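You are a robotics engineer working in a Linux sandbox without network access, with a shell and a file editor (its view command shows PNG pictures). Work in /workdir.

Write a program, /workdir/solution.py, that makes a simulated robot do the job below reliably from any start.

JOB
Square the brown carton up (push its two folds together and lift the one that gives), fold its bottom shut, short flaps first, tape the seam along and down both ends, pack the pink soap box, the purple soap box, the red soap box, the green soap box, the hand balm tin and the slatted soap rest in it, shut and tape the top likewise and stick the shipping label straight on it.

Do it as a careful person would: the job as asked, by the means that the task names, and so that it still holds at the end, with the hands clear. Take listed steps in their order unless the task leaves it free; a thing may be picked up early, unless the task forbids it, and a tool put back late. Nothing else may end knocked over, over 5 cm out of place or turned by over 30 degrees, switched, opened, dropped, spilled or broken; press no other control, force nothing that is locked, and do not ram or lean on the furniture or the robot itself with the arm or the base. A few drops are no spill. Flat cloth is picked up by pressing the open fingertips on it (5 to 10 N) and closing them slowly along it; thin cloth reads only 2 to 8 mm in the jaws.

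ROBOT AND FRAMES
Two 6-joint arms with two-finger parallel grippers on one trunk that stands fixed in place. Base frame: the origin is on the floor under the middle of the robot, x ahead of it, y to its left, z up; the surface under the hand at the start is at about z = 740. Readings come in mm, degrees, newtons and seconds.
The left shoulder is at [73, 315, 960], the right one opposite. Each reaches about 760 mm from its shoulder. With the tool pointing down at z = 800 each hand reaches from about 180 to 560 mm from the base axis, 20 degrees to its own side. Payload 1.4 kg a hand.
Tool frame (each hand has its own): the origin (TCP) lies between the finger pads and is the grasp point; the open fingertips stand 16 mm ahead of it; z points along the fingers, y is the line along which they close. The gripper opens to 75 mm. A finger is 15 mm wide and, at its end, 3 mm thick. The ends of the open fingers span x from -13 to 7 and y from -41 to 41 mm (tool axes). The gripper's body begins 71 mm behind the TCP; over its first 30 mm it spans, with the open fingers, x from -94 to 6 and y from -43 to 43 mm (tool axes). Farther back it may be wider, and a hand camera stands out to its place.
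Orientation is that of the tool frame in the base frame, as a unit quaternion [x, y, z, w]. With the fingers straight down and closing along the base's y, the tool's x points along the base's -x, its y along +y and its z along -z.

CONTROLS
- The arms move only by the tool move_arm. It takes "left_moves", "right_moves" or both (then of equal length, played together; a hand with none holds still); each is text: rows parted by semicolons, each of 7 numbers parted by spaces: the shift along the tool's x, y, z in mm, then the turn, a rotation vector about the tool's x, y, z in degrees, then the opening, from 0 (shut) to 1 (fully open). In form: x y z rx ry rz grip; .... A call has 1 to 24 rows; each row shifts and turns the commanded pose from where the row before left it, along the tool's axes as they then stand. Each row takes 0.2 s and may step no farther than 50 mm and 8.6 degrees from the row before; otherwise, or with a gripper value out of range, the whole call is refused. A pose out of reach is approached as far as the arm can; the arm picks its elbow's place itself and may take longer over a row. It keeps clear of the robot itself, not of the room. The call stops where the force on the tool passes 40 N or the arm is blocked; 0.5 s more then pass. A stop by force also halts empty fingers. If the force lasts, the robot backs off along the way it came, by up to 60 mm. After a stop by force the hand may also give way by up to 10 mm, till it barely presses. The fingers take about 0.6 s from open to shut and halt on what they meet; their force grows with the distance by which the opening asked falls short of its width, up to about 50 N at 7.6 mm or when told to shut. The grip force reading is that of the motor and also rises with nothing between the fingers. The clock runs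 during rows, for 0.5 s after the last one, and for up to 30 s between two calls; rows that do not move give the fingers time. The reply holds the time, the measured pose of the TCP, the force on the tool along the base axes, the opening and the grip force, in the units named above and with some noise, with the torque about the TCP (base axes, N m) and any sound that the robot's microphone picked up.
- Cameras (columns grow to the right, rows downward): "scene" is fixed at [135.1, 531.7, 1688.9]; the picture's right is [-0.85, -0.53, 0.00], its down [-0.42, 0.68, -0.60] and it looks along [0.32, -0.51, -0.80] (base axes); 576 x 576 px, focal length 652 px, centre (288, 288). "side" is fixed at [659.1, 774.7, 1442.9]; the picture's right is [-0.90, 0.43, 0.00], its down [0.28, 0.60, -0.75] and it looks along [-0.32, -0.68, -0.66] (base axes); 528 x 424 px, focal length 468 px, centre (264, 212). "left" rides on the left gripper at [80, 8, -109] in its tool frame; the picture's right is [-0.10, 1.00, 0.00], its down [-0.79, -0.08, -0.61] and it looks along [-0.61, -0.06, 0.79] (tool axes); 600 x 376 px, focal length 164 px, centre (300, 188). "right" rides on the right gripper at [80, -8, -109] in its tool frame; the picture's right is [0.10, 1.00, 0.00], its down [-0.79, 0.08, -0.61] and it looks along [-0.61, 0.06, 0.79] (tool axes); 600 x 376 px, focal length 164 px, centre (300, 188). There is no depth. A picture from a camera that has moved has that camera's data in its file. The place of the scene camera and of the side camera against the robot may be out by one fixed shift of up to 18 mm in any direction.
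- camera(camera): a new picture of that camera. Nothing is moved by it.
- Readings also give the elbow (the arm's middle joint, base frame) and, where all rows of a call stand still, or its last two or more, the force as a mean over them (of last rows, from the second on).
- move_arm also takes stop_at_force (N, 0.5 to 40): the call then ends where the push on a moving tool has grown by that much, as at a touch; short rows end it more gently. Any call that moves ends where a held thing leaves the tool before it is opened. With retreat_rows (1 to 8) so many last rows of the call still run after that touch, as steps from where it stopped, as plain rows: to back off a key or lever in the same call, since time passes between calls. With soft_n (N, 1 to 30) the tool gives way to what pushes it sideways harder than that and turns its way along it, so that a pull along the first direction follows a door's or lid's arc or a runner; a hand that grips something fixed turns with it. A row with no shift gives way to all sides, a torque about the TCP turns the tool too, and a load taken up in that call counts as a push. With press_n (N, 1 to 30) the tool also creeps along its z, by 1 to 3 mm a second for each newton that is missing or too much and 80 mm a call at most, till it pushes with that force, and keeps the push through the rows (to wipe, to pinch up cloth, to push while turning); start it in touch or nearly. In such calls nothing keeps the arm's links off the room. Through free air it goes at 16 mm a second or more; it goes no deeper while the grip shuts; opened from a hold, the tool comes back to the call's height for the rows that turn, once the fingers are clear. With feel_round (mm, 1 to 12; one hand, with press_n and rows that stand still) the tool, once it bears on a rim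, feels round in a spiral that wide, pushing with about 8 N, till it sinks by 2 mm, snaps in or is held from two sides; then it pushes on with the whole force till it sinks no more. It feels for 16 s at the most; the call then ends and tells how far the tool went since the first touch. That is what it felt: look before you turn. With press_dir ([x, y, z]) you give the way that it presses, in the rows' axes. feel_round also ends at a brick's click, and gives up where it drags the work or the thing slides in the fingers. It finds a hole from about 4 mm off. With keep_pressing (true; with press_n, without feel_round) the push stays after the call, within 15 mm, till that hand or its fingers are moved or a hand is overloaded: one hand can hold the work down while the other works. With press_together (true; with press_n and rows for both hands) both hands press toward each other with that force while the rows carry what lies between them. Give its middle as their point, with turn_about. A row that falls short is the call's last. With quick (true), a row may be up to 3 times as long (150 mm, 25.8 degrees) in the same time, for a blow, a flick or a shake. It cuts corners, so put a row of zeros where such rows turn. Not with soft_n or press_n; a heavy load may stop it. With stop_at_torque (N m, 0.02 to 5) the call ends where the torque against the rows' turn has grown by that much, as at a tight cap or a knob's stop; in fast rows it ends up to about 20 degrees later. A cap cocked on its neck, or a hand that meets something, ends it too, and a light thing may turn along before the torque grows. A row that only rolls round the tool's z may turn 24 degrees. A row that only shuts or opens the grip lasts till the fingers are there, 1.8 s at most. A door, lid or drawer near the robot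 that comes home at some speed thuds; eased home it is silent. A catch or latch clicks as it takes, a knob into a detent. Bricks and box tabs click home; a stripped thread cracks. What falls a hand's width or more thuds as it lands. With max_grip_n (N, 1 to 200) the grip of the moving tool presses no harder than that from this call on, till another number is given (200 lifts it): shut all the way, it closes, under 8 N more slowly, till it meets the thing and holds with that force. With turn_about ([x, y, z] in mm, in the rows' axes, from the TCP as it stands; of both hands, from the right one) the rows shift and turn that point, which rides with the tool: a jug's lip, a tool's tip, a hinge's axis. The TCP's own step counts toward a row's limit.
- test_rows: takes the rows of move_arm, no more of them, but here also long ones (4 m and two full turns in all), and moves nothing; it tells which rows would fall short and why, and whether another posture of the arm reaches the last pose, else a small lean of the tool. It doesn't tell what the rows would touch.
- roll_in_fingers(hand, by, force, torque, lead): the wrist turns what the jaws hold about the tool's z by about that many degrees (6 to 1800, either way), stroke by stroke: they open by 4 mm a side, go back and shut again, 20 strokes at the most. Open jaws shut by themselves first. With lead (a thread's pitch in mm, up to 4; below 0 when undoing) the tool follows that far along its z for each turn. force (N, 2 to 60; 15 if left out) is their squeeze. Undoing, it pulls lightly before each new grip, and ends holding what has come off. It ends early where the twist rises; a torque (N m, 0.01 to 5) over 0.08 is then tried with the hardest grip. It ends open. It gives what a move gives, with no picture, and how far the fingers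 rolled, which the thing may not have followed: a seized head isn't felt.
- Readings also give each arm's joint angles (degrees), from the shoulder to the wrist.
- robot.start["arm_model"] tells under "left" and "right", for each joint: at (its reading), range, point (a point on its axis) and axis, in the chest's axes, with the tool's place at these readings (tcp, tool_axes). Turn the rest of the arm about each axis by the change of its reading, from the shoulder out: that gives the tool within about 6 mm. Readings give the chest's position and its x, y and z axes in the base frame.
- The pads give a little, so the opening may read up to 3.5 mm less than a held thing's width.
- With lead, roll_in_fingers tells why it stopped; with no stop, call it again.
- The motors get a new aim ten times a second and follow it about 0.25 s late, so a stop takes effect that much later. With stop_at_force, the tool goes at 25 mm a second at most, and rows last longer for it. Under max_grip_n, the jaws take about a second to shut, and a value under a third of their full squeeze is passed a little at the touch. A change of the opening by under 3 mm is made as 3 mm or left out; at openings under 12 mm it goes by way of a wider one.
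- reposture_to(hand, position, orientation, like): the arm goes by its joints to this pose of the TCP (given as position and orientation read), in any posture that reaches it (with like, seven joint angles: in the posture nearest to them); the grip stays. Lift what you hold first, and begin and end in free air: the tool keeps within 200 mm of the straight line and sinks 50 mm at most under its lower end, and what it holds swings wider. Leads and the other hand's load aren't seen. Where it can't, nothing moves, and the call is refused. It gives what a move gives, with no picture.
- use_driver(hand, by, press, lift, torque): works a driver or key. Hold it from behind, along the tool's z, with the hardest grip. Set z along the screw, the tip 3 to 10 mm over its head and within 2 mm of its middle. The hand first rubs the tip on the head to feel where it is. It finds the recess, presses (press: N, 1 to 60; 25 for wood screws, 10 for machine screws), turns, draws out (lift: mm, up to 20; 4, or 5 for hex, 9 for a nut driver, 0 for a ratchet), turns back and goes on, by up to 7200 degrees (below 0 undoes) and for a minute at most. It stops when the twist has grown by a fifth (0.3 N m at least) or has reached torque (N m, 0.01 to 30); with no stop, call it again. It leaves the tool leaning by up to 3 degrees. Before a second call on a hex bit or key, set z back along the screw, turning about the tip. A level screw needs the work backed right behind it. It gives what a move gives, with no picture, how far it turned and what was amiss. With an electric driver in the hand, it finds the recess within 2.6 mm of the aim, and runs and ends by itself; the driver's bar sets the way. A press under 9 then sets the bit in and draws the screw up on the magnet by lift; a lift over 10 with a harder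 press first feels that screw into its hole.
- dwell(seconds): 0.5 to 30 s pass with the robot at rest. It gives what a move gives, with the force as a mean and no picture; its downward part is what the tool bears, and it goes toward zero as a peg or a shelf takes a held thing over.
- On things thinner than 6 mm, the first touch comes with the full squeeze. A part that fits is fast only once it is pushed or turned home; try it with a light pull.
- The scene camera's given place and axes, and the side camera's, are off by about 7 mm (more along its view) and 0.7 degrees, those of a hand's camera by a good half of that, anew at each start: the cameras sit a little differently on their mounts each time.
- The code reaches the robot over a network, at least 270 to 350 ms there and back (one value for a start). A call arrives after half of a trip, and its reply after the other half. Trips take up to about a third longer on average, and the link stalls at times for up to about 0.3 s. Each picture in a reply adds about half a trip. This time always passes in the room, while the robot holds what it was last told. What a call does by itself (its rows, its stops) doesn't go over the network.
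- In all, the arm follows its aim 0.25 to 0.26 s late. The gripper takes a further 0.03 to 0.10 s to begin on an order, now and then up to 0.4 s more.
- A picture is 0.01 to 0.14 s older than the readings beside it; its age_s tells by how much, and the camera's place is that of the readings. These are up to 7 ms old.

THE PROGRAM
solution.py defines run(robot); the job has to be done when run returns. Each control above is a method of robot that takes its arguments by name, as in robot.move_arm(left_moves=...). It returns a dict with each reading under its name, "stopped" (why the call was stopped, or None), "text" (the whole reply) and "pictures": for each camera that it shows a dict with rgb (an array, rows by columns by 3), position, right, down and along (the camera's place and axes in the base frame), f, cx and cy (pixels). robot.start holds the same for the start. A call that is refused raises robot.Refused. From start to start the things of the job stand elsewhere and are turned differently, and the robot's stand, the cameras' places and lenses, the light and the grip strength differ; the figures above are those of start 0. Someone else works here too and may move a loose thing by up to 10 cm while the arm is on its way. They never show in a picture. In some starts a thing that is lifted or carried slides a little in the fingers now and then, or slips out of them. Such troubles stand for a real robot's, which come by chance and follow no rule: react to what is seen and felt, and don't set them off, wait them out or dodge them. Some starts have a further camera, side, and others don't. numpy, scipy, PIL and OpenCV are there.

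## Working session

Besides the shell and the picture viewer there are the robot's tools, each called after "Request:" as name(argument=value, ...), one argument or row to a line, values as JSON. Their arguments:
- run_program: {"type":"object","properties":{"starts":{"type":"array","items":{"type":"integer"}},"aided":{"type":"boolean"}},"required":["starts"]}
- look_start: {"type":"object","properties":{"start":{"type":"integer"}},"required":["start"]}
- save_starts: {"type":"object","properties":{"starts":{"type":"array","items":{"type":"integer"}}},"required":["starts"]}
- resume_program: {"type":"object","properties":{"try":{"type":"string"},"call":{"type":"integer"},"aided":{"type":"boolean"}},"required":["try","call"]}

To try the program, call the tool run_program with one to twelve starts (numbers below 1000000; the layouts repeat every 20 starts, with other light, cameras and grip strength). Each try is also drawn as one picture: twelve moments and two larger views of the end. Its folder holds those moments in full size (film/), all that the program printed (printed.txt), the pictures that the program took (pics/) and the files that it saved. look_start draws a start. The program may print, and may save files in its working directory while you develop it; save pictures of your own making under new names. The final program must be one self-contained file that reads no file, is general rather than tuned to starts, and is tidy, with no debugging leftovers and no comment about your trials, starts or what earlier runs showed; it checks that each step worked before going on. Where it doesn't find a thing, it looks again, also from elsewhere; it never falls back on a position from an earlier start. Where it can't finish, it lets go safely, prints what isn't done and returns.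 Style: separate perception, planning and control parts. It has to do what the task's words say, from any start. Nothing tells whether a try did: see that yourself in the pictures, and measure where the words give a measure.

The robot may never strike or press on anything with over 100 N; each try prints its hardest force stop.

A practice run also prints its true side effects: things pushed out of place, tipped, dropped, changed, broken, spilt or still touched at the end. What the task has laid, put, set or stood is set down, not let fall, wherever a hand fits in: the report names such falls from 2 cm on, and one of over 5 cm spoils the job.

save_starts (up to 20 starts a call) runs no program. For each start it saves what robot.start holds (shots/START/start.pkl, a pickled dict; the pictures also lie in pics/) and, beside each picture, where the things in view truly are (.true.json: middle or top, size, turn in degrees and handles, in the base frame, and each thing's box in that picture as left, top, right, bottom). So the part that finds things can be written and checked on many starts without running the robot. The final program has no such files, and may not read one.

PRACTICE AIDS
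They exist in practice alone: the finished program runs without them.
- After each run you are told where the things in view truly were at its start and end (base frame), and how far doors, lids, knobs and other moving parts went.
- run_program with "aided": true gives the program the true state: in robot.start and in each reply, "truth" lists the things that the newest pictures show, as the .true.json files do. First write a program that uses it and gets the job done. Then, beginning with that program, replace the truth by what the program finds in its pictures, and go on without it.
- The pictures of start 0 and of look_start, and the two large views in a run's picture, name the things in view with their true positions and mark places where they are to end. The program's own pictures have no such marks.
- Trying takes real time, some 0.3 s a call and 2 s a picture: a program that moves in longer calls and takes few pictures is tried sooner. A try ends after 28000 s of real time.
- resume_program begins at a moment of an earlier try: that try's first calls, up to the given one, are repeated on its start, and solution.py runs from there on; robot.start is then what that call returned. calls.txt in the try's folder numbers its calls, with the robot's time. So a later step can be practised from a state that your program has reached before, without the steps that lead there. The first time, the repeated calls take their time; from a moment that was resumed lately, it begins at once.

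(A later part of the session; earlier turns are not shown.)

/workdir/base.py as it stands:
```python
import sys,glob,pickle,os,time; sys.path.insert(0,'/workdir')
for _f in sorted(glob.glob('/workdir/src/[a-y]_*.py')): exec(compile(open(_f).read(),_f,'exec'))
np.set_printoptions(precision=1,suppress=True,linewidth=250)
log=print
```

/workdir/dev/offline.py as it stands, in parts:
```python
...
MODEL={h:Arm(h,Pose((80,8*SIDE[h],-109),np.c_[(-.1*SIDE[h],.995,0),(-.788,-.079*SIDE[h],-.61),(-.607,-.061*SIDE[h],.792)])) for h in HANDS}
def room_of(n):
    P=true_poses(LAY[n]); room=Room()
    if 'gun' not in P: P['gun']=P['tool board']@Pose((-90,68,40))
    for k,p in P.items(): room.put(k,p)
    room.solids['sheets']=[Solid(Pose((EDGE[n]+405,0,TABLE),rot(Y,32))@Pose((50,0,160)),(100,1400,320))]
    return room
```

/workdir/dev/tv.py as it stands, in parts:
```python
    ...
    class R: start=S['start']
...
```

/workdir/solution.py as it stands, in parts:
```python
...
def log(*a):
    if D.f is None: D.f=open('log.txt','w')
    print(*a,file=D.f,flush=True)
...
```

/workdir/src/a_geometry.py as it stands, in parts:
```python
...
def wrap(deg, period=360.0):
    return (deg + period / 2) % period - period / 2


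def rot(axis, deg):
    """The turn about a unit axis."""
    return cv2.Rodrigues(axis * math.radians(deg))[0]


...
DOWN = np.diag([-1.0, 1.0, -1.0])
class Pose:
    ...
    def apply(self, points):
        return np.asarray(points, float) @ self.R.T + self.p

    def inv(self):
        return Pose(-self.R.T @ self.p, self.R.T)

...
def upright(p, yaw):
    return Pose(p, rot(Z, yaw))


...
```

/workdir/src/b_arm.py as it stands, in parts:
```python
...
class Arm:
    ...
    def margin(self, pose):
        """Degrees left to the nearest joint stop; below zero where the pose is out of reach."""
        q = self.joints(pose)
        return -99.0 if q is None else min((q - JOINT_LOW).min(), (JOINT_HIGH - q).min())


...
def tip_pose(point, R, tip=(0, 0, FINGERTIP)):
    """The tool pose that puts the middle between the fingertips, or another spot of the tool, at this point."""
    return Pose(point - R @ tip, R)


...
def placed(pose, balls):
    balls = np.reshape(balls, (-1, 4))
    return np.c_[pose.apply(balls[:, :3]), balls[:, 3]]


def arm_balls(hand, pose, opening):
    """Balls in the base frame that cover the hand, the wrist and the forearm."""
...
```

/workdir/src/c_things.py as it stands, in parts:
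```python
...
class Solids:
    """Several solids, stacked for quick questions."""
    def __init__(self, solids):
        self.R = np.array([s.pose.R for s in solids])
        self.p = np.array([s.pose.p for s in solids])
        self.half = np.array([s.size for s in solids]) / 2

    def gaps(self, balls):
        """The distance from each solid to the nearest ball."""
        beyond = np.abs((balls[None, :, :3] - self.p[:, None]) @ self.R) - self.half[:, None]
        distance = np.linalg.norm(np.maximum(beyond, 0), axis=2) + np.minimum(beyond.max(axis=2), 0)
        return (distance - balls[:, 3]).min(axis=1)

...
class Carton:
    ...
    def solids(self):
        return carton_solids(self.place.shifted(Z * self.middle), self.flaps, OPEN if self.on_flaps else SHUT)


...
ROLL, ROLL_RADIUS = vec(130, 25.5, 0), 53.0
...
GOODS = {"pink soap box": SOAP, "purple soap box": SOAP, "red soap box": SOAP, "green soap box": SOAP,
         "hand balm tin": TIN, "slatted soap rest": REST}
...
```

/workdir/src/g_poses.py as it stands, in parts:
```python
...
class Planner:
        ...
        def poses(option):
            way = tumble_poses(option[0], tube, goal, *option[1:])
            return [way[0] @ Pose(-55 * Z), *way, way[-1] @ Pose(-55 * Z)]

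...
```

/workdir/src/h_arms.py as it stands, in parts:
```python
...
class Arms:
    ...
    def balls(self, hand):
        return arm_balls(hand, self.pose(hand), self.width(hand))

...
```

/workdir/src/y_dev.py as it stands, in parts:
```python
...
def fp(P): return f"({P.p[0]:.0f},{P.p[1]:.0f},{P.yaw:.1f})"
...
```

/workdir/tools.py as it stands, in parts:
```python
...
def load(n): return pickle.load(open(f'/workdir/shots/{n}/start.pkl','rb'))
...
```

```bash
cd /workdir && cat lg; cat dev/offline.py dev/dryrun.py; ls dev runs | tr '\n' ' '; ./lg 064 3 | head -60; cat lib1.py | head -150
```

```text
#!/bin/bash
# ./lg RUN [start] [from-pattern]
for d in $(ls -d /workdir/runs/$(printf %03d $1)_start${2:-*}); do echo "#### ${d##*/}"; sed -n "/${3:-.}/,\$p" $d/log.txt | sed 's/  */ /g; s/\[ /[/g; s/\. / /g; s/\.\]/]/g' | cut -c1-220; done
exec(open('/workdir/dev/tv.py').read())
LAY=pickle.load(open('/workdir/tmp/layouts.pkl','rb'))
EDGE={n:145 if n in(6,7,14,16,17) else 195 if n in(2,4,5,9) else 295 if n==11 else 245 for n in range(20)}
MODEL={h:Arm(h,Pose((80,8*SIDE[h],-109),np.c_[(-.1*SIDE[h],.995,0),(-.788,-.079*SIDE[h],-.61),(-.607,-.061*SIDE[h],.792)])) for h in HANDS}
def room_of(n):
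    P=true_poses(LAY[n]); room=Room()
    if 'gun' not in P: P['gun']=P['tool board']@Pose((-90,68,40))
    for k,p in P.items(): room.put(k,p)
    room.solids['sheets']=[Solid(Pose((EDGE[n]+405,0,TABLE),rot(Y,32))@Pose((50,0,160)),(100,1400,320))]
    return room
"""kinematic dry run on a layout: perfect arms, vision replaced by expectation. python3 dev/dryrun.py 3 16"""
exec(open('/workdir/dev/offline.py').read())
from dry import Fake
_s=open('/workdir/src/j_steps.py').read().replace('raise Trouble("a fingertip slid','Trouble("'); exec(_s)
import tools
def dry(n,verbose=False):
    global log,truth,keep_view,log_things
    log=print if verbose else (lambda *a:None); truth=keep_view=log_things=lambda *a:None
    f=Fake(tools.load(n)); f.start['pictures']=tools.load(n)['pictures']; cell=Cell(f); r=room_of(n)
    r.solids['sheets']=[Solid(Pose((EDGE[n]+(403 if n==16 else 440),0,TABLE),rot(Y,32))@Pose((50,0,160)),(100,1400,320))]
    cell.room.poses.update(r.poses); cell.room.solids.update(r.solids); C=r.poses['carton']; cell.set_lying(upright(C.p,wrap(C.yaw,180)),2)
    cell.view=lambda h:None; cell.note_lying=cell.note_standing=lambda *a:1; cell.pinch=lambda h,w,a,b,*k:cell.arms.grip(h,(a+b)/2)
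    if 'dry_patch' in globals(): dry_patch(cell)
    cell.arms.go('left',parked('left')); cell.arms.go('right',parked('right')); out=[]
    for step in STEPS[1:]:
        f.trace=[]; t0=time.time(); n0=f.r['time_s']
        step(cell); O={k:Solids(v) for k,v in cell.room.solids.items() if k not in('carton','table','gun','goods') and v and k not in GOODS}; m=99; g=(99,''); gg=99
        for t in f.trace[::2]:
            P={h:cell.arms.model[h].true(Pose(t[h+'_position'],Rotation.from_quat(t[h+'_orientation']).as_matrix())) for h in HANDS}
            B={h:arm_balls(h,P[h],t[h+'_gripper_width']) for h in HANDS}; gg=min(gg,ball_gap(*B.values()))
            if verbose:
                for h in HANDS:
                    if cell.arms.model[h].margin(P[h])<3: print('  LOW',t['time_s'],h,P[h].p,cell.arms.model[h].joints(P[h]))
            for h in HANDS: m=min(m,cell.arms.model[h].margin(P[h])); g=min(g,*[(o.gap(B[h]),k) for k,o in O.items()])
        out.append(f"{step.__name__[:9]} m{m:.0f} g{g[0]:.0f}{g[1][:2]} a{gg:.0f} {f.r['time_s']-n0:.0f}s")
    print(n,*out,sep=' | ')
if __name__=='__main__':
    if os.path.exists('/workdir/dev/drypatch.py'): exec(open('/workdir/dev/drypatch.py').read())
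    for n in sys.argv[1:]:
        if n!='-v': dry(int(n),'-v' in sys.argv)
dev: camsolve.py col.py design.py dryrun.py err1.py err2.py err3.py err4.py err5.py layouts.py offline.py replay.py tv.py  runs: 002_start3 003_start3 004_start3 005_start3 006_start3 007_start3 008_start3 009_start3 010_start3 011_start3 012_start3 013_start3 014_start3 015_start3 016_start3 017_start3 018_start3 019_start3 020_start3 021_start3 022_start3 023_start3 024_start3 025_start3 026_start3 027_start3 028_start3 029_start3 030_start3 031_start3 032_start3 033_start3 034_start3 035_start3 036_start3 037_start3 038_start3 039_start3 040_start3 041_start3 042_start3 043_start3 044_start3 045_start3 046_start3 047_start3 048_start3 049_start3 050_start3 051_start3 052_start3 053_start3 054_start3 055_start3 056_start3 057_start3 058_start3 059_start3 060_start3 061_start3 062_start0 062_start13 062_start3 062_start8 063_start21 063_start22 063_start25 063_start26 063_start29 063_start3 063_start31 063_start34 063_start36 063_start37 063_start4 063_start7 064_start3 064_start37 064_start39 064_start4 #### 052_start3
pink soap box 34.89 30 124.50583591936433
 grip 55.0 11.6
 route left trials 1 short 0 ends 27 21
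 F [-0.4 0 -0.3] 55.0
 F [0.4 -0.4 -0.7] 55.0
 [15] carton pins p=[375.5 -2.3 792.3] yaw=-30.6 th=-90 roll=0 res=1 BTF=1 LTF=1 RBF=90 RTF=1
 at [-3.3 -40.9 23 ] 149.0 0
purple soap box 34.91 30 36.38304039486937
 route left trials 16 short 0 ends 23 36
 grip 54.8 10.2
 route left trials 26 short 0 ends 27 21
 F [1.7 -0.1 0 ] 54.8
 F [1.6 -2.1 -1.1] 54.8
 [30] carton purs p=[375.9 -2.8 792.4] yaw=-30.4 th=-90 roll=-0 res=1 BBF=90 BTF=1 LBF=90 LTF=1 LW=88 RTF=1
 at [-8.8 48.8 23 ] -31.0 0
red soap box 34.93 30 155.28831529091644
 route left trials 14 short 0 ends 23 38
 grip 54.8 6.2
 route left trials 1 short 0 ends 27 21
 F [-3.1 1.9 -0.2] 54.8
 F [-0.9 0.1 0.2] 54.8
 [44] carton reds p=[375.5 -2.3 792.3] yaw=-30.6 th=-90 roll=0 res=1 BTF=1 LTF=1 RBF=90 RTF=1
 at [-3.7 -42.3 54 ] 149.0 0
green soap box 34.95 30 79.21027668150154
 route left trials 14 short 0 ends 23 38
 grip 54.6 11.6
 route left trials 31 short 0 ends 27 21
 F [-0.1 -0.1 0 ] 54.6
 F [-0.7 0.5 1.8] 54.6
 [59] carton gres p=[375.9 -2.8 792.4] yaw=-30.4 th=-90 roll=-0 res=1 BBF=90 BTF=1 LBF=90 LTF=1 LW=88 RTF=1
 at [-6.9 47.6 54 ] -31.0 0
hand balm tin 35.0 30 199.84044992759203
 route left trials 11 short 0 ends 23 36
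 grip 48.0 10.9
 route left trials 1 short 0 ends 24 18
 F [0.6 -0.6 -1.1] 48.0
 F [-3 3.2 0 ] 48.0
 [73] carton hans p=[375.5 -2.3 792.3] yaw=-30.6 th=-90 roll=0 res=1 BTF=1 LTF=1 RBF=90 RTF=1
 at [-3.8 -53.9 81 ] 157.0 0
slatted soap rest 34.92 30 122.4988537316217
 route left trials 5 short 0 ends 20 34
 grip 51.9 10.7
 route left trials 1 short 0 ends 23 17
 F [-1.8 2.8 0.7] 51.9
 F [-1.9 1.6 -0.2] 51.9
 [86] carton slas p=[375.9 -2.8 792.4] yaw=-30.4 th=-90 roll=-0 res=1 BBF=90 BTF=1 LBF=90 LTF=1 LW=88 RTF=1
 at [-8.1 51.6 79 ] 56.0 0
 [88] carton z p=[375.7 -2.5 792.3] yaw=-30.6 th=-90 roll=-0 res=1 BTF=1 LTF=1 LW=88 RTF=1
def stand(C):
    """level frame on the table under a standing carton; x across the seam"""
    return upright((*C.p[:2],740),wrap(heading(C.R[:,1])-90,180))
def yaw_turn(b,W0,W1,top=261):
    best=[]
    for h in HANDS:
      for k in (1,-1):
        for turn in (wrap(W1.yaw-W0.yaw),wrap(W1.yaw-W0.yaw+180)):
          for fin in (90,-90):
            for tilt in (-30,-15,0,15,30):
                L=tip_pose(vec(k*81.7,0,top-35),rot(X,tilt)@rot(Z,fin)@DOWN)
                way=[upright(W0.p+(W1.p-W0.p)*t+Z*up,W0.yaw+turn*t)@L for t,up in ((0,55),(0,0),(0,15),(.33,15),(.66,15),(1,15),(1,0),(1,55))]
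                best.append((round(min(joint_margin(h,P) for P in way)-abs(turn)/20-abs(tilt)/10,1),h,k,turn,fin,tilt,way))
    best.sort(key=lambda r:-r[0]); log("opts",[r[:6] for r in best[:4]])
    h,way=best[0][1],best[0][-1]
    b.go(h,[way[0].shifted(Z*20),way[1]],50); b.grip(h,0); b.go(h,way[2:7],step=20); b.grip(h,40); b.go(h,way[7])
def long_T(W,h,a,r,hz,F=0,lean=45):
    s=SIDE[h]; R=W.R@rot(Z,-90)@rot(Y,-(s>0)*14*(90-a)/90)@rot(X,-s*lean)@rot(Z,-s*90)@DOWN
    out=vec(s*cos(a),0,sin(a)); along=vec(-s*sin(a),0,cos(a))
    pt=W.apply(vec(s*81.7,0,hz)+r*along+3.5*out)
    return under_load(h,Pose(pt-R@vec(7,0,16),R),(-F*(W.R@out),pt))
def fold_long(b,W,hz):
    b.move({h:long_T(W,h,-50,110,hz) for h in HANDS},{h:50 for h in HANDS})
    b.move({h:long_T(W,h,-30,60,hz) for h in HANDS})
    b.move({h:[long_T(W,h,a,52,hz,F=max(0,min(a,50))/10) for a in np.arange(0,91,15.)]+[long_T(W,h,92,52,hz,F=7)] for h in HANDS},step=15); b.carton('l1')
    b.move({h:[long_T(W,h,a,52,hz) for a in (80,60,40,20)]+[long_T(W,h,-20,110,hz)] for h in HANDS},step=20)
GUN_COM=vec(124,10,0); ROLLER=vec(232,-32,0)
def gun_aim(G,T,*loads): return under_load('right',G@T,(4.8*Z,G.apply(GUN_COM)),*loads)
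NAT=Pose((20,0,-4),DOWN); FLIP=Pose((45,0,-4),rot(Y,-25)@np.diag([1.,-1,-1]))
def gun_truth(b,c='scene',name=None):
    b.picture(c,name); t=b.truth.get('red tape gun'); log('   gun',t and {k:t[k] for k in('centre','yaw','tilt','handles')}); return t
def take_gun(b,G,T):
    P=G@T; b.go('right',[P.shifted(Z*150),P.shifted(Z*60)],65); b.go('right',P,step=20); b.grip('right',0)
    b.go('right',[gun_aim(G,T),gun_aim(G.shifted(Z*30),T),gun_aim(G.shifted(Z*110),T)],step=25)
def lay_gun(b,G,T):
    b.go('right',[gun_aim(G.shifted(Z*110),T),gun_aim(G.shifted(Z*15),T)]); b.go('right',[gun_aim(G,T),G@T],step=7); b.grip('right',65); b.go('right',(G@T).shifted(Z*110))
OUTLINE=np.array([(7,0,16)]+[(-13-81*t,0,16-71*t) for t in np.linspace(0,1,40)])
def flap_push(V,h,half,hz,a,lean,tau,r=54,ahead=0,gap=0):
    """V: y toward the left flap. Hand pose that holds flap at angle a"""
    s=SIDE[h]; R=V.R@rot(Y,-ahead)@rot(X,-s*lean)@rot(Z,-s*90)@DOWN
    out=V.R@vec(0,s*cos(a),sin(a)); along=V.R@vec(0,-s*sin(a),cos(a))
    pts=(OUTLINE-(-3,0,16))@R.T; rad=pts@along+r
    i=np.argmin(np.where(rad<=81,pts@out,1e9))
    tip=V(0,s*half,hz)+r*along+(3.5+gap-pts[i]@out)*out
    F=tau*1000*np.interp(a,(0,15,22,45),(0,1,1,.7))/rad[i]
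    return under_load(h,Pose(tip-R@vec(-3,0,16),R),(-F*out,tip+pts[i]))
def fold_short(b,W,hz,top):
    lean=lambda a:np.interp(a,(25,60,120,160),(12,30,30,12))
    T=lambda h,a,tau=.35,**k:flap_push(W,h,111.7,hz,a,lean(a),tau,ahead=np.interp(a,(20,60),(10,0)),**k)
    b.move({h:T(h,0,gap=35).shifted(Z*15) for h in HANDS},{h:50 for h in HANDS})
    b.move({h:T(h,0,gap=20) for h in HANDS})
    b.move({h:[T(h,a) for a in np.arange(0,41,5.)] for h in HANDS},step=10); b.carton('s40')
    b.move({h:[T(h,a) for a in np.linspace(50,top,9)] for h in HANDS},step=15); b.carton('s1')
    b.move({h:[T(h,a,0) for a in np.linspace(top-15,45,5)]+[T(h,20,0,gap=20).shifted(Z*50)] for h in HANDS},step=25)
def fold_long(b,W,hz):
    V=W@upright((0,0,0),-90)
    lean=lambda a:np.interp(a,(20,60),(27,45))
    T=lambda h,a,tau=.48,**k:flap_push(V,h,81.7,hz,a,lean(a),tau,ahead=(h=='left')*np.interp(a,(20,80),(16,0)),**k)
    b.move({h:T(h,0,gap=45).shifted(Z*20) for h in HANDS},{h:50 for h in HANDS})
    b.move({h:T(h,0,gap=28) for h in HANDS})
    for A in (np.arange(-5,21,5.),np.arange(25,41,5.),np.arange(50,91,10.)):
        b.move({h:[T(h,a) for a in A] for h in HANDS},step=10); b.carton(f'l{A[-1]:.0f}')
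    b.move({h:[T(h,a,0) for a in (75,55,35)]+[T(h,20,0,gap=40)] for h in HANDS},step=25)
def clear(b): b.move({h:tip_pose(vec(330,SIDE[h]*220,1040),rot(Y,-15)@DOWN) for h in HANDS})
def flap_angle(V,h,half,hz,pose):
    p=V.inv().apply(pose.apply(OUTLINE)); u,v=half-SIDE[h]*p[:,1],p[:,2]-hz; rad=np.hypot(u,v)
    ang=np.degrees(np.arctan2(u,v)+np.arcsin(3.5/rad)); ok=rad<=max(81,rad.min()); i=np.argmax(np.where(ok,ang,-999))
    return ang[i],rad[i]
def flap_pose(V,h,half,hz,a,lean,F,r=56,ahead=0,gap=0):
    s=SIDE[h]; R=V.R@rot(Y,-ahead)@rot(X,-s*lean)@rot(Z,-s*90)@DOWN
    out=V.R@vec(0,s*cos(a),sin(a)); along=V.R@vec(0,-s*sin(a),cos(a))
    pts=(OUTLINE-(-3,0,16))@R.T; rad=pts@along+r
    i=np.argmin(np.where(rad<=81,pts@out,1e9))
    tip=V(0,s*half,hz)+r*along+(3.5+gap-pts[i]@out)*out
    return under_load(h,Pose(tip-R@vec(-3,0,16),R),(-F*out,tip+pts[i]))
def fold_pair(b,V,half,hz,top,lean,ahead,Fmax=13):
    T=lambda h,a,F=0,**k:flap_pose(V,h,half,hz,a,lean(a),F,ahead=ahead(h,a),**k)
    b.move({h:T(h,0,gap=45).shifted(Z*15) for h in HANDS},{h:50 for h in HANDS})
    b.move({h:T(h,0,gap=22) for h in HANDS})
    a,F=0,3
    for i in range(20):
        goal=min(a+(14 if a<45 else 22),top)
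        b.move({h:[T(h,(a+goal)/2,F),T(h,goal,F)] for h in HANDS},step=15)
        m=np.array([flap_angle(V,h,half,hz,b.pose(h)) for h in HANDS]); a=m[:,0].mean()
        log(f'goal {goal:.0f} F {F:.1f} meas',m.ravel()); b.carton()
        F=np.clip(F+.4*np.radians(goal-a)*m[:,1].mean(),0,Fmax)
        if a>top-4 or (F>=Fmax and a>top-15): break
    return T
def fold_long(b,W,hz):
    T=fold_pair(b,W@upright((0,0,0),-90),81.7,hz,100,lambda a:np.interp(a,(20,60),(27,45)),lambda h,a:(h=='left')*np.interp(a,(20,80),(16,0)))
    b.move({h:[T(h,a) for a in (75,55,35)]+[T(h,20,gap=40)] for h in HANDS},step=25)
def fold_pair(b,V,half,hz,angles,lean,ahead,r=62,most=42):
    T=lambda h,a,**k:flap_pose(V,h,half,hz,a,lean(a),0,r=r,ahead=ahead(h,a),**k)
    b.move({h:T(h,0,gap=45).shifted(Z*15) for h in HANDS},{h:50 for h in HANDS})
    b.move({h:T(h,0,gap=22) for h in HANDS})
    lead={h:np.zeros(3) for h in HANDS}; last=0
    tip=lambda P:P(-8,0,16)
    for a in angles:
        lead={h:rot(V.R[:,0],SIDE[h]*(a-last))@lead[h] for h in HANDS}
        b.move({h:[T(h,x).shifted(lead[h]) for x in np.linspace(last,a,3)[1:]] for h in HANDS},step=15); last=a
        m=np.array([flap_angle(V,h,half,hz,b.pose(h)) for h in HANDS])
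        log(f'goal {a:.0f} meas',m.ravel(),*[V.R.T@lead[h] for h in HANDS]); b.carton()
        for h in HANDS:
            lead[h]=lead[h]+(tip(T(h,a))-tip(b.pose(h)))
            lead[h]*=min(1,most/np.linalg.norm(lead[h]))
    return T
def fold_long(b,W,hz):
    T=fold_pair(b,W@upright((0,0,0),-90),81.7,hz,(15,27,35,42,55,70,85,97),lambda a:np.interp(a,(30,65),(27,45)),lambda h,a:(h=='left')*np.interp(a,(20,80),(16,0)))
    b.move({h:[T(h,a) for a in (75,55,35)]+[T(h,20,gap=40)] for h in HANDS},step=25)
def gun_at(W,y,z,lam,x=0):
    R=W.R@rot(X,-lam)@np.c_[-Z,-Y,-X]
    return Pose(W(x,y,z)-R@ROLLER,R)
def hold_both(W,z,F=0,y=55,lean=30,roll=0):
    R=W.R@rot(X,-lean)@rot(Z,-90)@DOWN; p=W(0,y,z)
    return under_load('left',Pose(p-R@vec(7,0,16),R),(-F*Z,p))
def hold_side(W,z,F=0,y=0):
    R=W.R@rot(Y,40)@rot(Z,-90-90)@DOWN; p=W(58,y,z)
    return under_load('left',Pose(p-R@vec(7,0,16),R),(-F*Z,p))
def roller(b,W): return W.inv().apply((b.pose('right')@FLIP.inv()).apply(ROLLER))
def hold_side(W,z,F=0,y=0):
    R=W.R@rot(Y,35)@rot(X,-10)@rot(Z,-90)@DOWN; p=W(58,y,z)
    return under_load('left',Pose(p-R@vec(7,0,16),R),(-F*Z,p))
def restore(b,run,n=None):
    import glob
    F=open(glob.glob(f'/workdir/runs/{run:03d}_*')[0]+'/rec.pkl','rb')
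    while True:
        try: r=pickle.load(F)
        except EOFError: break
        if n and r['n']>n: break
        b.aim={h:Pose(*r['aim'][h]) for h in HANDS}
def gun_true(b,W):
    t=b.all.get('red tape gun')
    if not t: return ''
    G=b.pose('right')@FLIP.inv(); h=vec(*t['handles'][0]); d=vec(*t['centre'])-h
    R=Rotation.align_vectors([unit(d),G.R[:,2]],[unit(vec(94.3,17.2,0)),Z],weights=[100,1])[0].as_matrix()
    L=W.inv()@Pose(h,R); Lr=W.inv()@G
    lam=lambda L:np.degrees(np.arctan2(-L.R[1,0],-L.R[2,0]))
    return f"true roller {L.apply(ROLLER)} blade {L(205,-5,0)[1:]} roll {L(125,21,0)[1:]} lam {lam(L):.0f} (read {lam(Lr):.0f})"
FLIP=Pose((45,0,-4),rot(Y,-15)@np.diag([1.,-1,-1]))
def fold_pair(b,V,half,hz,angles,lean,ahead,r=62,most=45,opening=50):
    T=lambda h,a,**k:flap_pose(V,h,half,hz,a,lean(a),0,r=r,ahead=ahead(h,a),**k)
    b.move({h:T(h,0,gap=45).shifted(Z*15) for h in HANDS},{h:opening for h in HANDS})
    b.move({h:T(h,0,gap=22) for h in HANDS})
    lead={h:np.zeros(3) for h in HANDS}; last=0
    tip=lambda P:P(-8,0,16)
    for a in angles:
      for again in range(3):
        lead={h:rot(V.R[:,0],SIDE[h]*(a-last))@lead[h] for h in HANDS}
        b.move({h:[T(h,x).shifted(lead[h]) for x in np.linspace(last,a,3)[1:]] for h in HANDS},step=15); last=a
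        m=np.array([flap_angle(V,h,half,hz,b.pose(h)) for h in HANDS])
```

```bash
cd /workdir && cat > lg <<'E'
#!/bin/bash
# ./lg RUN [start] [from-pattern]
for d in $(ls -d /workdir/runs/$(printf %03d $((10#$1)))_start${2:-*}); do echo "#### ${d##*/}"; sed -n "/${3:-.}/,\$p" $d/log.txt | sed 's/  */ /g; s/\[ /[/g; s/\. / /g; s/\.\]/]/g' | cut -c1-220; done
E
./lg 64 3 "== 1"; ./lg 14 3 | head -50; sed -n '/^def run/,$p' runs/014_start3/solution.py
```

```text
#### 064_start3
== 1 square_up [36] t=94.9 real 85
 squaring place (410,35,-6.0)
 lying (387,55,1.4) shear 4 sure 0.99
 [43] TRUE shear 2.0
 squaring place (410,35,-6.0)
 lying (387,50,1.1) shear 4 sure 0.98
 [51] TRUE shear 2.0
 squaring place (410,35,-6.0)
 lying (387,49,1.0) shear 4 sure 0.99
 [59] TRUE shear 2.0
 squaring place (410,34,-6.0)
 lying (388,48,0.7) shear 4 sure 0.97
 [67] TRUE shear 2.0
 lying (388,47,0.6) shear 7 sure 0.95
 [71] TRUE front [390.0, 47.0, 742.0] 1.0 shear 2.0
 level left [-1.7 120 -2.4]
 level right [0.4 -283.9 -1.3]
 push 0 y -271 z 4 [-0.2 111.4 -0.1] [-1.3 -269.2 3.5]
 push 10 y -271 z 4 [-0.4 106.3 1.1] [-0 -263.9 3.8]
 push 20 y -271 z 4 [-0.3 103.2 1.3] [1.5 -260.9 4.2]
 push 28.0 y -271 z 4 [-0.2 101.1 2.3] [1.9 -258.1 4.6]
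 push 28.0 y -271 z 19 [-0.2 101 2.2] [1.5 -258.5 19.1]
 push 28.0 y -271 z 34 [-0.3 100.9 2.1] [1.9 -257.5 35.6]
 [84] TRUE lifted front [392.0, 46.0, 751.0] 1.0 shear 2.0
 push 10 y -257 z 55 [-0.5 107.6 0.3] [0.6 -258.7 53.1]
 push 5 y -246 z 78 [-0.5 111.2 0.1] [0.1 -253.4 75.9]
 push 3 y -220 z 108 [-0.2 116.3 -2 ] [-0.8 -239.6 105.8]
 push 3 y -187 z 131 [-0.4 117.1 -1.9] [-3 -228.7 128 ]
 push 2 y -187 z 129 [-1.3 130.3 -0.7] [-3.2 -217.6 126.4]
 push 2 y -187 z 140 [-2.3 127 -2.2] [-3.3 -215.1 137 ]
 push 2 y -185 z 148 [-3.4 119.6 -3.1] [-5.2 -217.3 143.8]
 push 2 y -151 z 150 [-3.4 119.4 -3.1] [-5.5 -213.6 146.4]
 [93] TRUE up front [388.0, 71.0, 784.0] 0.0 shear 2.1
 [97] TRUE over front [394.0, 139.0, 773.0] 2.0 shear 2.0
 lying (401,-18,0.5) shear 94 sure 0.22
 [102] TRUE shear 2.0
 lying (264,141,-1.2) shear 89 sure 0.22
 [102] TRUE shear 2.0
 lying (274,137,0.0) shear 88 sure 0.30
 [106] TRUE shear 2.0
 lying (274,4,0.1) shear 91 sure 0.22
 [106] TRUE shear 2.0
 lying (404,-20,-1.5) shear 92 sure 0.24
 [110] TRUE shear 2.0
 lying (405,16,-0.9) shear 94 sure 0.32
 [110] TRUE shear 2.0
!! [110] Trouble("the carton can't be found") ['square_up:1415', 'look_at_lying:1335', 'look_for:1270']
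 [111] TRUE fail shear 2.0
#### 014_start3
[1] l t=2.5 p=[383 184.7 771.4] e=[-0.7 0.6 0.9] r=[-0.1 -0.2 0.1] F=[-0.1 0.8 1.1] w=0.0
[1] r t=2.5 p=[400.4 -203.4 778.4] e=[3.2 -0.4 0.5] r=[-0.3 -0.3 0 ] F=[-0.3 0 1.3] w=49.9
[2] l t=4.5 p=[383.1 184.5 756 ] e=[-0.6 0.4 10.5] r=[-0.3 0.1 0.2] F=[-0.4 -0.2 1.3] w=0.0
 TEXT[2] ["stopped in row 1 (left hand): the force on the tool changed by as much as was asked; the commanded pose now lies on the row's line, as far along as the tool got"]
[3] r t=6.4 p=[399.4 -203.6 762.9] e=[2.2 -0.6 10 ] r=[-0.2 -0.1 0.1] F=[-0.4 0.3 2.1] w=49.9
 TEXT[3] ["stopped in row 1 (right hand): the force on the tool changed by as much as was asked; the commanded pose now lies on the row's line, as far along as the tool got"]
[4] l t=7.4 p=[383.5 184.5 758.5] e=[-0.2 0.4 -0.5] r=[-0.3 0.1 0.2] F=[0.4 0.9 -1.2] w=0.0
[4] r t=7.4 p=[398.1 -203 766.7] e=[0.9 0 -1.3] r=[-0.2 -0.2 0.2] F=[1.1 0.2 0 ] w=49.9
 tips [array([1.4, 105.6, 3.7]), array([-0.9, -284.3, 6.1])] [-2.8 0.5 0.9] [-1.3 0.5 -0.3] 49.9
 tips [array([0.7, 102.5, 3.6]), array([-1.3, -279.9, 6 ])] [0 -0.3 0.8] [-1.1 -0.7 0.7] 49.9
 tips [array([0.2, 96.2, 5.7]), array([-0.4, -271.5, 7.7])] [1 9.7 0.6] [-1.5 -11.1 2.4] 50.8
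 [8] carton BBF=0 BTF=0 BW=178 FTF=0 LBF=0 LTF=0 LW=2
 tips [array([0.5, 92.8, 7.4]), array([-1.5, -268.1, 7.6])] [-1 19.2 0.3] [1.8 -20.3 0.5] 51.7
 [10] carton BBF=0 BTF=0 BW=178 FTF=0 LBF=0 LTF=0 LW=2
 tips [array([1.6, 90.7, 6.9]), array([-2.1, -265.6, 8 ])] [-0.3 27.4 2.4] [3.3 -25.7 3.4] 52.1
 [12] carton BBF=0 BTF=0 BW=178 FTF=0 LBF=0 LTF=0 LW=2
 tips [array([1.5, 90.4, 6.8]), array([-2.3, -265.5, 22.3])] [-0.6 26.3 -0.7] [0.2 -24.7 0.3] 52.1
 [14] carton BBF=0 BTF=0 BW=173 LBF=0 LTF=0 LW=7 RBF=0
 tips [array([1.5, 89.5, 6.6]), array([-3.1, -264.4, 38.6])] [-0.7 24.3 -0.5] [1.3 -23.7 0.8] 51.9
 [16] carton BBF=0 BTF=0 BW=167 LBF=0 LTF=0 LW=13 RBF=0 RTF=0
 tips [array([2.2, 96.1, 4.1]), array([-2.5, -262.7, 57.5])] [-0.6 7 -0.5] [2.3 -6.8 -0.1] 50.6
 [18] carton s20 BBF=0 BTF=0 BW=160 LBF=0 LTF=0 LW=20 RBF=0 RTF=0
 tips [array([1.6, 99.9, 3.2]), array([-2 , -255.9, 79.2])] [-0.9 6 -1.7] [-0.3 -4.9 -1 ] 50.4
 [20] carton s30 BBF=0 BTF=0 BW=159 LBF=0 LTF=0 LW=21 RBF=0 RTF=0
 tips [array([0.8, 103.1, 0.8]), array([-2.5, -233.1, 109.2])] [-1 3.7 2.4] [1 -4.3 -0.6] 50.4
 [22] carton s45 BBF=0 BTF=0 BW=144 LBF=0 LTF=0 LW=36 RBF=0 RTF=0
 tips [array([0.8, 103 , 1 ]), array([-2.3, -200.7, 133.3])] [0.3 3.4 1.2] [0.3 -5.1 1.8] 50.4
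 [24] carton s60 BBF=0 BTF=0 BW=126 LBF=0 LTF=0 LW=54 RBF=0 RTF=0
 tips [array([-0.1, 105.1, 9.2]), array([-2.6, -200.7, 131.5])] [0.3 3.1 -1.7] [-0.3 -4.9 3.2] 50.4
 [26] carton t60 BBF=0 BTF=0 BW=125 LBF=0 LTF=0 LW=55 RBF=0 RTF=0
 tips [array([-0.8, 62.3, 8 ]), array([-5.2, -225.3, 142.6])] [-0.8 6.3 -0.5] [0.9 -4.2 3.9] 50.4
 [28] carton t70 BBF=0 BTF=0 BW=118 LBF=0 LTF=0 LW=62 RBF=0 RTF=0
 tips [array([-1.4, 14.1, 7.3]), array([-6.6, -249.3, 152.8])] [-2.8 8.3 -1.1] [-2.2 -4.9 7.9] 50.2
 [30] carton t80 BBF=0 BTF=0 BW=109 LBF=0 LTF=0 LW=71 RBF=0 RTF=0
 tips [array([-1.4, 14 , 7.3]), array([-6.6, -221.7, 158.4])] [-1.7 7.1 -0.4] [0.5 -6.8 21.2] 50.2
 [32] carton t92 BBF=0 BTF=0 BW=98 LBF=0 LTF=0 LW=82 RBF=0 RW=82
 tips [array([-0.2, 148.7, 119.8]), array([-6.8, -218.5, 159.3])] [0.4 -0.8 -0.8] [0.6 -6.2 22 ] 49.9
 [34] carton w BBF=0 BTF=0 BW=99 LW=81 RBF=0 RTF=0 RW=81
 tips [array([-0 , 148.7, 119.7]), array([-4.5, -158.5, 158.4])] [-0.2 -0.9 -0.9] [-1 1.6 18.5] 49.3
 [36] carton v105 BBF=0 BTF=0 BW=76 LBF=0 LW=104 RBF=0 RTF=0 RW=104
 tips [array([-0 , 148.7, 119.8]), array([0.6, -123 , 133 ])] [1 -1.1 -1 ] [-2.6 0 3.1] 49.7
 [38] carton v120 BBF=0 BTF=0 BW=51 LBF=0 LW=129 RBF=0 RTF=0 RW=129
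 tips [array([0.1, 148.7, 119.9]), array([-0.1, -118.2, 114.5])] [1 -0.1 -0.3] [-1.3 -3.9 7.8] 49.9
 [40] carton v130 BBF=0 BTF=0 BW=45 LBF=0 LW=135 RBF=0 RTF=0 RW=135
 tips [array([0.1, 148.8, 119.9]), array([-3 , -116.1, 106.2])] [0.4 -0.3 -0.9] [2.3 -9.3 29.3] 50.4
 [42] carton v140 BBF=0 BTF=0 BW=45 LBF=0 LW=135 RBF=0 RTF=0 RW=135
 [44] carton e0 pose=([389.0, -54.0, 742.0], -90.0, 0) BBF=0 BTF=0 BW=93 LW=87 RTF=0 RW=87
 [46] carton e1 pose=([389.0, -54.0, 742.0], -90.0, 0) BBF=0 BTF=0 BW=93 LW=87 RTF=0 RW=87
def run(robot):
    b=DevArms(robot)
    C=upright((388,60,740),2); Q=C.R; W=50
    off={'left':vec(0,0,16),'right':vec(0,-W/2,16)}
    def T(h,y,z,R,F=(0,0,0)): return under_load(h,Pose(C(0,y,z)-R@off[h],R),Q@vec(*F),C(0,y,z))
    L=lambda *a:T('left',*a); Rt=lambda *a:T('right',*a)
    tip=lambda h:C.inv().apply(b.pose(h).apply(off[h]))
    lean=lambda a: Q@rot(X,a)@DOWN
    Rl,Rr=lean(-15),lean(18)
    b.move({'left':[L(120,100,Rl),L(120,15,Rl)],'right':[Rt(-282,100,Rr),Rt(-282,15,Rr)]},{'left':0,'right':W})
    b.go('left',L(120,-10,Rl),stop_at_force=4); zl=tip('left')[2]
    b.go('right',Rt(-282,-10,Rr),stop_at_force=4); zr=tip('right')[2]
    def tips(): log('   tips',[tip(h)-[0,0,z] for h,z in(('left',zl),('right',zr))],b.force('left'),b.force('right'),b.width('right'))
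    b.move({'left':L(120,zl+3,Rl),'right':Rt(-282,zr+5,Rr)}); b.resync(*HANDS); b.verbose=False
    b.move({'left':L(105,zl+3,Rl),'right':Rt(-285,zr+5,Rr)}); tips()
    Rl=lean(-30); hl,hr=3,5
    b.move({'left':[L(105,zl+hl,Rl),L(101,zl+hl,Rl)],'right':[Rt(-283,zr+hr,Rr),Rt(-280,zr+hr,Rr)]}); tips()
    for F,dz in ((10,0),(20,0),(28,0),(28,15),(28,30)):
        b.move({'left':L(102-F*.25,zl+hl,Rl,[0,-F,0]),'right':Rt(-278+F*.25,zr+hr+dz,Rr,[0,F,F*dz/380])},step=8); tips(); b.see()
    y0=-115
    for phi,F in ((20,10),(30,5),(45,3),(60,3)):
        b.move({'left':L(101-F*.25,zl+hl,Rl,[0,-F,0]),'right':Rt(y0-160*cos(phi),zr+hr+160*sin(phi)-phi/5,Rr,[0,F,0])},step=10); tips()
        b.see(f's{phi}')
    F=2
    for phi,sh in ((60,0),(70,50),(80,100),(92,100)):
        b.move({'left':L(101-sh,zl+14,Rl,[0,-F,0]),'right':Rt(y0-sh-160*cos(phi),zr+hr+160*sin(phi)-14,Rr,[0,F,0 if phi<90 else -5])},step=10); tips()
        b.see(f't{phi}')
    b.go('left',[L(101-sh+50,zl+25,Rl),L(101-sh+150,120,lean(-20))],step=20); tips(); b.see('w')
    V=lambda p,F=(0,0,0):Rt(y0-sh-160*cos(p),zr+hr+160*sin(p)-14,Rr,F)
    for p in (105,120,130,140):
        b.go('right',V(p,(0,0,-4)),step=10); tips(); b.see(f'v{p}')
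    b.go('right',[V(p).shifted(vec(0,0,6)) for p in (130,120,110,100,90)]+[V(90).shifted(vec(0,0,60))],step=15); b.see('e0'); b.dwell(5); b.see('e1')
```

```bash
cd /workdir && cat dev/tv.py dev/replay.py | cut -c1-220; ls runs/064_start3 runs/064_start3/film; cat sh
```

```text
exec(open('/workdir/base.py').read())
from tools import grid,crop
def true_poses(T):
    o={}
    for n in GOODS:
        if n in T: t=T[n]; o[n]=upright((*t['centre'][:2],t['foot_top_z'][0]),t['yaw']+(0 if 'rest' in n else 90))
    for n,k in(('goods board','order board'),('tool board','packing tool board')):
        if k in T: o[n]=upright((*T[k]['centre'][:2],740),T[k]['yaw']+90)
    if 'shipping label' in T: t=T['shipping label']; o['feeder']=upright(t['centre'],t['yaw']+90)
    if 'red tape gun' in T: t=T['red tape gun']; o['gun']=upright(t['handles'][0],t['yaw'])
    if 'brown carton' in T: t=T['brown carton']; o['carton']=upright((*t['centre'][:2],740),t['yaw']+90)
    return o
def load_survey(d):
    S=pickle.load(open(d+'/survey.pkl','rb'))
    class R: start=S['start']
    a=Arms(R); views=[]; T={t['name']:t for t in S['start']['truth']}; grey={}
    for h,r,st in S['views']:
        a.reading=st; v=View(r['pictures'][h],a.model[h],a.width(h),a.balls(other(h)),grey.get(h)); grey[h]=v.grey; views.append(v); T.update({t['name']:t for t in r['truth']})
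    return a,views,true_poses(T),S
def draw(v,solids,others=[],col=(0,255,0),im=None,s=1):
    if im is None:
        im=v.rgb.copy(); im[cv2.Canny(v.hidden*255,1,1)>0]=(255,255,0); im=cv2.resize(im,None,fx=s,fy=s,interpolation=cv2.INTER_CUBIC)
    P,N,I=outline(v,solids,others)
    for u in v.project(P): cv2.circle(im,tuple(np.int32(((u+.5)*s-.5)*16)),12,col,-1,cv2.LINE_AA,4)
    return im
def err(a,b,per=360): return np.r_[a.p[:2]-b.p[:2],wrap(a.yaw-b.yaw,per)]
def calibrated(d):
    a,V,T,S=load_survey(d); E,F=pickle.load(open('/workdir/tmp/cal1.pkl','rb'))[d]
    for h in HANDS: a.model[h]=Arm(h,a.model[h].given_mount,E[h])
    for v in V: v.set_arm(a.model[v.hand])
    return a,V,T,{n:Pose(*P) for n,P in F.items()}
def top(v,F,z,xr,yr,s=2):
    xs=np.arange(xr[0],xr[1],1/s); ys=np.arange(yr[1],yr[0],-1/s); P=F.apply(np.stack(np.meshgrid(xs,ys,[z]),-1)[:,:,0])
    im=cv2.remap(v.rgb,v.project(P).astype(np.float32),None,cv2.INTER_CUBIC)
    for x in range(int(np.ceil(xr[0]/20))*20,xr[1],20):
        for y in range(int(np.ceil(yr[0]/20))*20,yr[1],20): cv2.circle(im,(int((x-xr[0])*s),int((yr[1]-y)*s)),1+2*(x%100==0 and y%100==0),(0,255,255),-1)
    return im
# true-frame replay of old start-3 runs
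exec(open('/workdir/dev/tv.py').read())
from dry import recs
_a,_V,T3,F3=calibrated('runs/063_start3')
GAUGE=F3['carton'].p-T3['carton'].p
def rp(r,h): return _a.model[h].true(Pose(r[h+'_position'],Rotation.from_quat(r[h+'_orientation']).as_matrix())).shifted(-GAUGE)
def ra(r,h): return _a.model[h].true(Pose(*r['aim'][h])).shifted(-GAUGE)
def tr(h,P): return _a.model[h].true(P).shifted(-GAUGE)
runs/064_start3:
calls.txt
ck_00_94.9.pkl
film
film.png
log.txt
pics
printed.txt
rec.pkl
s0084_lifted.jpg
s0093_up.jpg
s0097_over.jpg
s0111_fail.jpg
solution.py
v0003_r.pkl
v0005_r.pkl
v0007_r.pkl
v0009_r.pkl
v0011_r.pkl
v0013_r.pkl
v0016_r.pkl
v0020_l.pkl
v0022_l.pkl
v0024_l.pkl
v0026_l.pkl
v0028_l.pkl
v0030_l.pkl
v0033_l.pkl
v0042_l.pkl
v0043_r.pkl
v0050_l.pkl
v0051_r.pkl
v0058_l.pkl
v0059_r.pkl
v0066_l.pkl
v0067_r.pkl
v0070_l.pkl
v0071_r.pkl
v0101_l.pkl
v0102_r.pkl
v0105_l.pkl
v0106_r.pkl
v0109_l.pkl
v0110_r.pkl

runs/064_start3/film:
00_0s.png
01_22s.png
02_42s.png
03_61s.png
04_85s.png
05_107s.png
06_124s.png
07_150s.png
08_182s.png
09_214s.png
10_225s.png
11_254s.png
#!/usr/bin/env python3
import sys,glob
sys.path.insert(0,'/workdir')
from tools import *
n=int(sorted(glob.glob('/workdir/runs/*'))[-1].split('/')[-1][:3])
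a=sys.argv[1:]
kw=dict(x.split('=') for x in a if '=' in x); names=[x for x in a if '=' not in x]
sheet(int(kw.get('run',n)),names,int(kw.get('c',4)),float(kw.get('s',.8)),box=eval(kw['box']) if 'box' in kw else None)
```

```bash
cd /workdir && python3 - <<'E'
import re
s=open('src/c_things.py').read()
s=s.replace("""        self.half = np.array([s.size for s in solids]) / 2
""","""        self.half = np.array([s.size for s in solids]) / 2
        self.drums = np.array([s.drum for s in solids])
""")
s=s.replace("""        beyond = np.abs((balls[None, :, :3] - self.p[:, None]) @ self.R) - self.half[:, None]
""","""        local = np.abs((balls[None, :, :3] - self.p[:, None]) @ self.R)
        local[self.drums, :, :2] = np.linalg.norm(local[self.drums, :, :2], axis=2, keepdims=True) * (1, 0)
        beyond = local - self.half[:, None]
""")
open('src/c_things.py','w').write(s)
E
cat > tmp/s1.py <<'E'
exec(open('/workdir/dev/offline.py').read())
for n in range(20):
    r=room_of(n); C=r.poses['carton']; C=upright(C.p,wrap(C.yaw,180)); I=C.inv()
    G=I@r.poses['gun']; 
    def gap(h,R,tipl,p,op,names):
        P=tip_pose(C(*p),C.R@R,tipl); O=Solids([s for k in names if k in r.solids for s in r.solids[k]])
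        return O.gap(arm_balls(h,P,op)[3:]),O.gap(arm_balls(h,P,op)[:3]),MODEL[h].margin(P)
    o=[]
    for t,yaw,x in ((0,0,0),(0,0,-30),(15,0,0),(15,0,-30),(25,0,-30)):
        o.append('%3.0f'%gap('right',rot(X,18)@rot(Y,-t)@rot(Z,yaw)@DOWN,(0,-25,16),(x,-274,9),50,['gun','feeder'])[0])
    o.append('| fin over %3.0f cam %3.0f m%3.0f'%gap('right',rot(X,25)@rot(Z,90)@DOWN,(-13,0,16),(0,-274,9),0,['gun','feeder']))
    o.append('| L')
    for t,x,lean in ((0,0,30),(0,-30,30),(0,30,30),(0,0,20),(0,0,12)):
        o.append('%3.0f'%gap('left',rot(X,-lean)@rot(Y,-t)@DOWN,(0,0,16),(x,117,3),0,list(GOODS))[0])
    tb=Solids(r.solids['tool board']).gap(placed(C,[(x,-270,5,0) for x in(-10,10)])); gb=Solids(r.solids['goods board']).gap(placed(C,[(x,110,5,0) for x in(-10,10)]))
    print(n,fp(C),'roll %.0f,%.0f'%tuple(G.apply(ROLL)[:2]-(0,-270)),'boards %.0f %.0f'%(tb,gb),*o)
E
python3 tmp/s1.py
```

```text
0 (391,51,-7.0) roll 175,-79 boards 31 41  32  32  31  31  33 | fin over  27 cam  33 m 42 | L   7  -3   8  17  23
1 (395,35,3.0) roll 120,-76 boards 44 46   4  18  25  43  43 | fin over  36 cam  24 m 27 | L   0   2   0  11  19
2 (372,50,0.0) roll 51,-89 boards 60 48  -7   3  -1  17  28 | fin over  -0 cam   9 m 33 | L  -1  11  -6   8  16
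3 (388,60,2.0) roll 139,-104 boards 54 29  25  46  46  48  48 | fin over  47 cam  16 m 32 | L  -6  -6  -5   2   9
4 (372,150,0.0) roll 84,-78 boards 47 86   1   4  15  24  38 | fin over  17 cam  22 m 52 | L  28  42  25  36  41
5 (372,100,0.0) roll 100,-102 boards 49 27   9  19  26  40  40 | fin over  31 cam  18 m 43 | L  -6  -4  -6   1   7
6 (316,65,3.0) roll 50,-112 boards 87 63  11  14  18  26  36 | fin over  17 cam  -0 m 34 | L  12  15   2  22  30
7 (293,27,-7.0) roll 152,-54 boards 64 68  13  39  41  64  72 | fin over  53 cam  11 m 21 | L  21  17  21  35  47
8 (394,-37,1.0) roll 120,-51 boards 38 97   3  11  23  39  44 | fin over  34 cam  25 m 16 | L  28  27  28  46  60
9 (363,51,1.0) roll 101,-75 boards 50 46   3   6  22  30  47 | fin over  23 cam  19 m 32 | L   4   1   4  15  23
10 (406,22,0.0) roll 144,-70 boards 36 55  11  35  36  35  35 | fin over  32 cam  30 m 28 | L  13   9  13  23  31
11 (448,121,-11.0) roll 199,-84 boards 107 44  62  90  87 102 108 | fin over  90 cam  21 m 55 | L   1   0   3  12  20
12 (400,53,3.0) roll 64,-102 boards 62 40   5   8  16  25  36 | fin over  16 cam  11 m 30 | L  -0   0  -6  10  15
13 (399,60,-5.0) roll 121,-104 boards 98 30  17  34  36  55  71 | fin over  46 cam  12 m 41 | L  -0  -6   0   7  14
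14 (303,6,-3.0) roll 125,-99 boards 48 21  15  33  35  42  40 | fin over  43 cam  19 m 26 | L  13  -8  13  14  15
15 (405,62,1.0) roll 113,-106 boards 47 56  15  29  33  40  37 | fin over  41 cam  19 m 34 | L  13  20   1  21  25
16 (315,25,-3.0) roll 102,-88 boards 49 72   4  12  23  35  44 | fin over  27 cam  20 m 32 | L  17  17  14  30  40
17 (288,27,-6.0) roll 178,-48 boards 3 65   5   5   4   7  13 | fin over   0 cam  48 m 21 | L  18  17  18  32  41
18 (391,17,1.0) roll 90,-74 boards 51 129   1   4  17  25  40 | fin over  18 cam  18 m 26 | L  45  50  41  63  78
19 (389,21,8.0) roll 79,-74 boards 20 56  -4   4   9  15  12 | fin over  11 cam  11 m 19 | L  10  10  11  21  29
```

```bash
cd /workdir && cat > tmp/s2.py <<'E'
exec(open('/workdir/dev/offline.py').read())
from dry import recs
for d in ('runs/064_start3','runs/064_start37'):
    f=open(d+'/rec.pkl','rb'); R=[]
    while 1:
        try: R.append(pickle.load(f))
        except EOFError: break
    for r in R:
        if 37<=r['n']<=48: print(r['n'],np.array(r['right_position']),r['aim']['right'][0],np.array(r['right_ft_force']))
r=room_of(17); C=r.poses['carton']; C=upright(C.p,wrap(C.yaw,180))
print([round(Solids(r.solids['tool board']).gap(placed(C,[(x,-270,5,0)]))) for x in range(-130,131,20)],fp(C),fp(r.poses['tool board']))
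E
python3 tmp/s2.py; ./lg 64 37 "== 1" | head -20
```

```text
37 [ 387.7 -119.   809.1] [ 389.2 -117.6  809. ] [-0.5  0.1  1.7]
38 [ 386.9 -116.7  766.9] [ 384.9 -120.3  759.3] [-0.6 -3.8 20.8]
39 [ 388.4 -140.4  807.3] [ 389.6 -142.2  808.9] [-0.2  0.7 -1.6]
40 [ 388.6 -140.4  807.3] [ 389.6 -142.2  808.9] [ 0.   0.1 -1.2]
41 [ 303.1 -114.1  941.6] [ 302.8 -114.6  940.3] [-1.3  0.5 -1.5]
44 [ 302.8 -114.1  941.4] [ 302.8 -114.6  940.3] [-0.5 -0.3 -1. ]
45 [ 389.9 -122.1  810.3] [ 389.6 -123.5  808.9] [-2.3 -0.4  0.7]
46 [ 387.1 -122.3  766.8] [ 385.2 -126.1  759.4] [-1.  -2.9 19.5]
47 [ 388.2 -141.1  808. ] [ 389.6 -142.9  808.9] [-0.3 -0.9 -2.4]
48 [ 388.3 -141.1  808. ] [ 389.6 -142.9  808.9] [ 0.4  0.6 -0.5]
37 [ 288.1 -352.  1025.8] [ 288.2 -352.2 1026.6] [-0.4 -0.2  0.4]
38 [ 262.3 -157.4  808.9] [ 263.6 -156.4  807.2] [ 0.9 -0.8  1.5]
39 [ 263.1 -155.8  770.8] [ 260.5 -159.   760.7] [ 0.5 -0.1  0.3]
[110, 90, 70, 50, 30, 11, 3, 4, 6, 7, 9, 10, 11, 13] (288,27,-6.0) (376,-393,-10.0)
#### 064_start37
== 1 square_up [36] t=93.4 real 86
 squaring place (425,57,6.0)
 TEXT[39] ["right hand out of reach, approached as far as the arm can: row 5 (row 5: the arm would meet the robot's body; short by 10.0 mm and 1.0 degrees)"]
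!! [39] Trouble('a move ended early (out of reach)') ['square_up:1361', 'slide_flat_carton:1349', 'go:1187', 'move:1183']
 [40] TRUE fail shear 2.0
```

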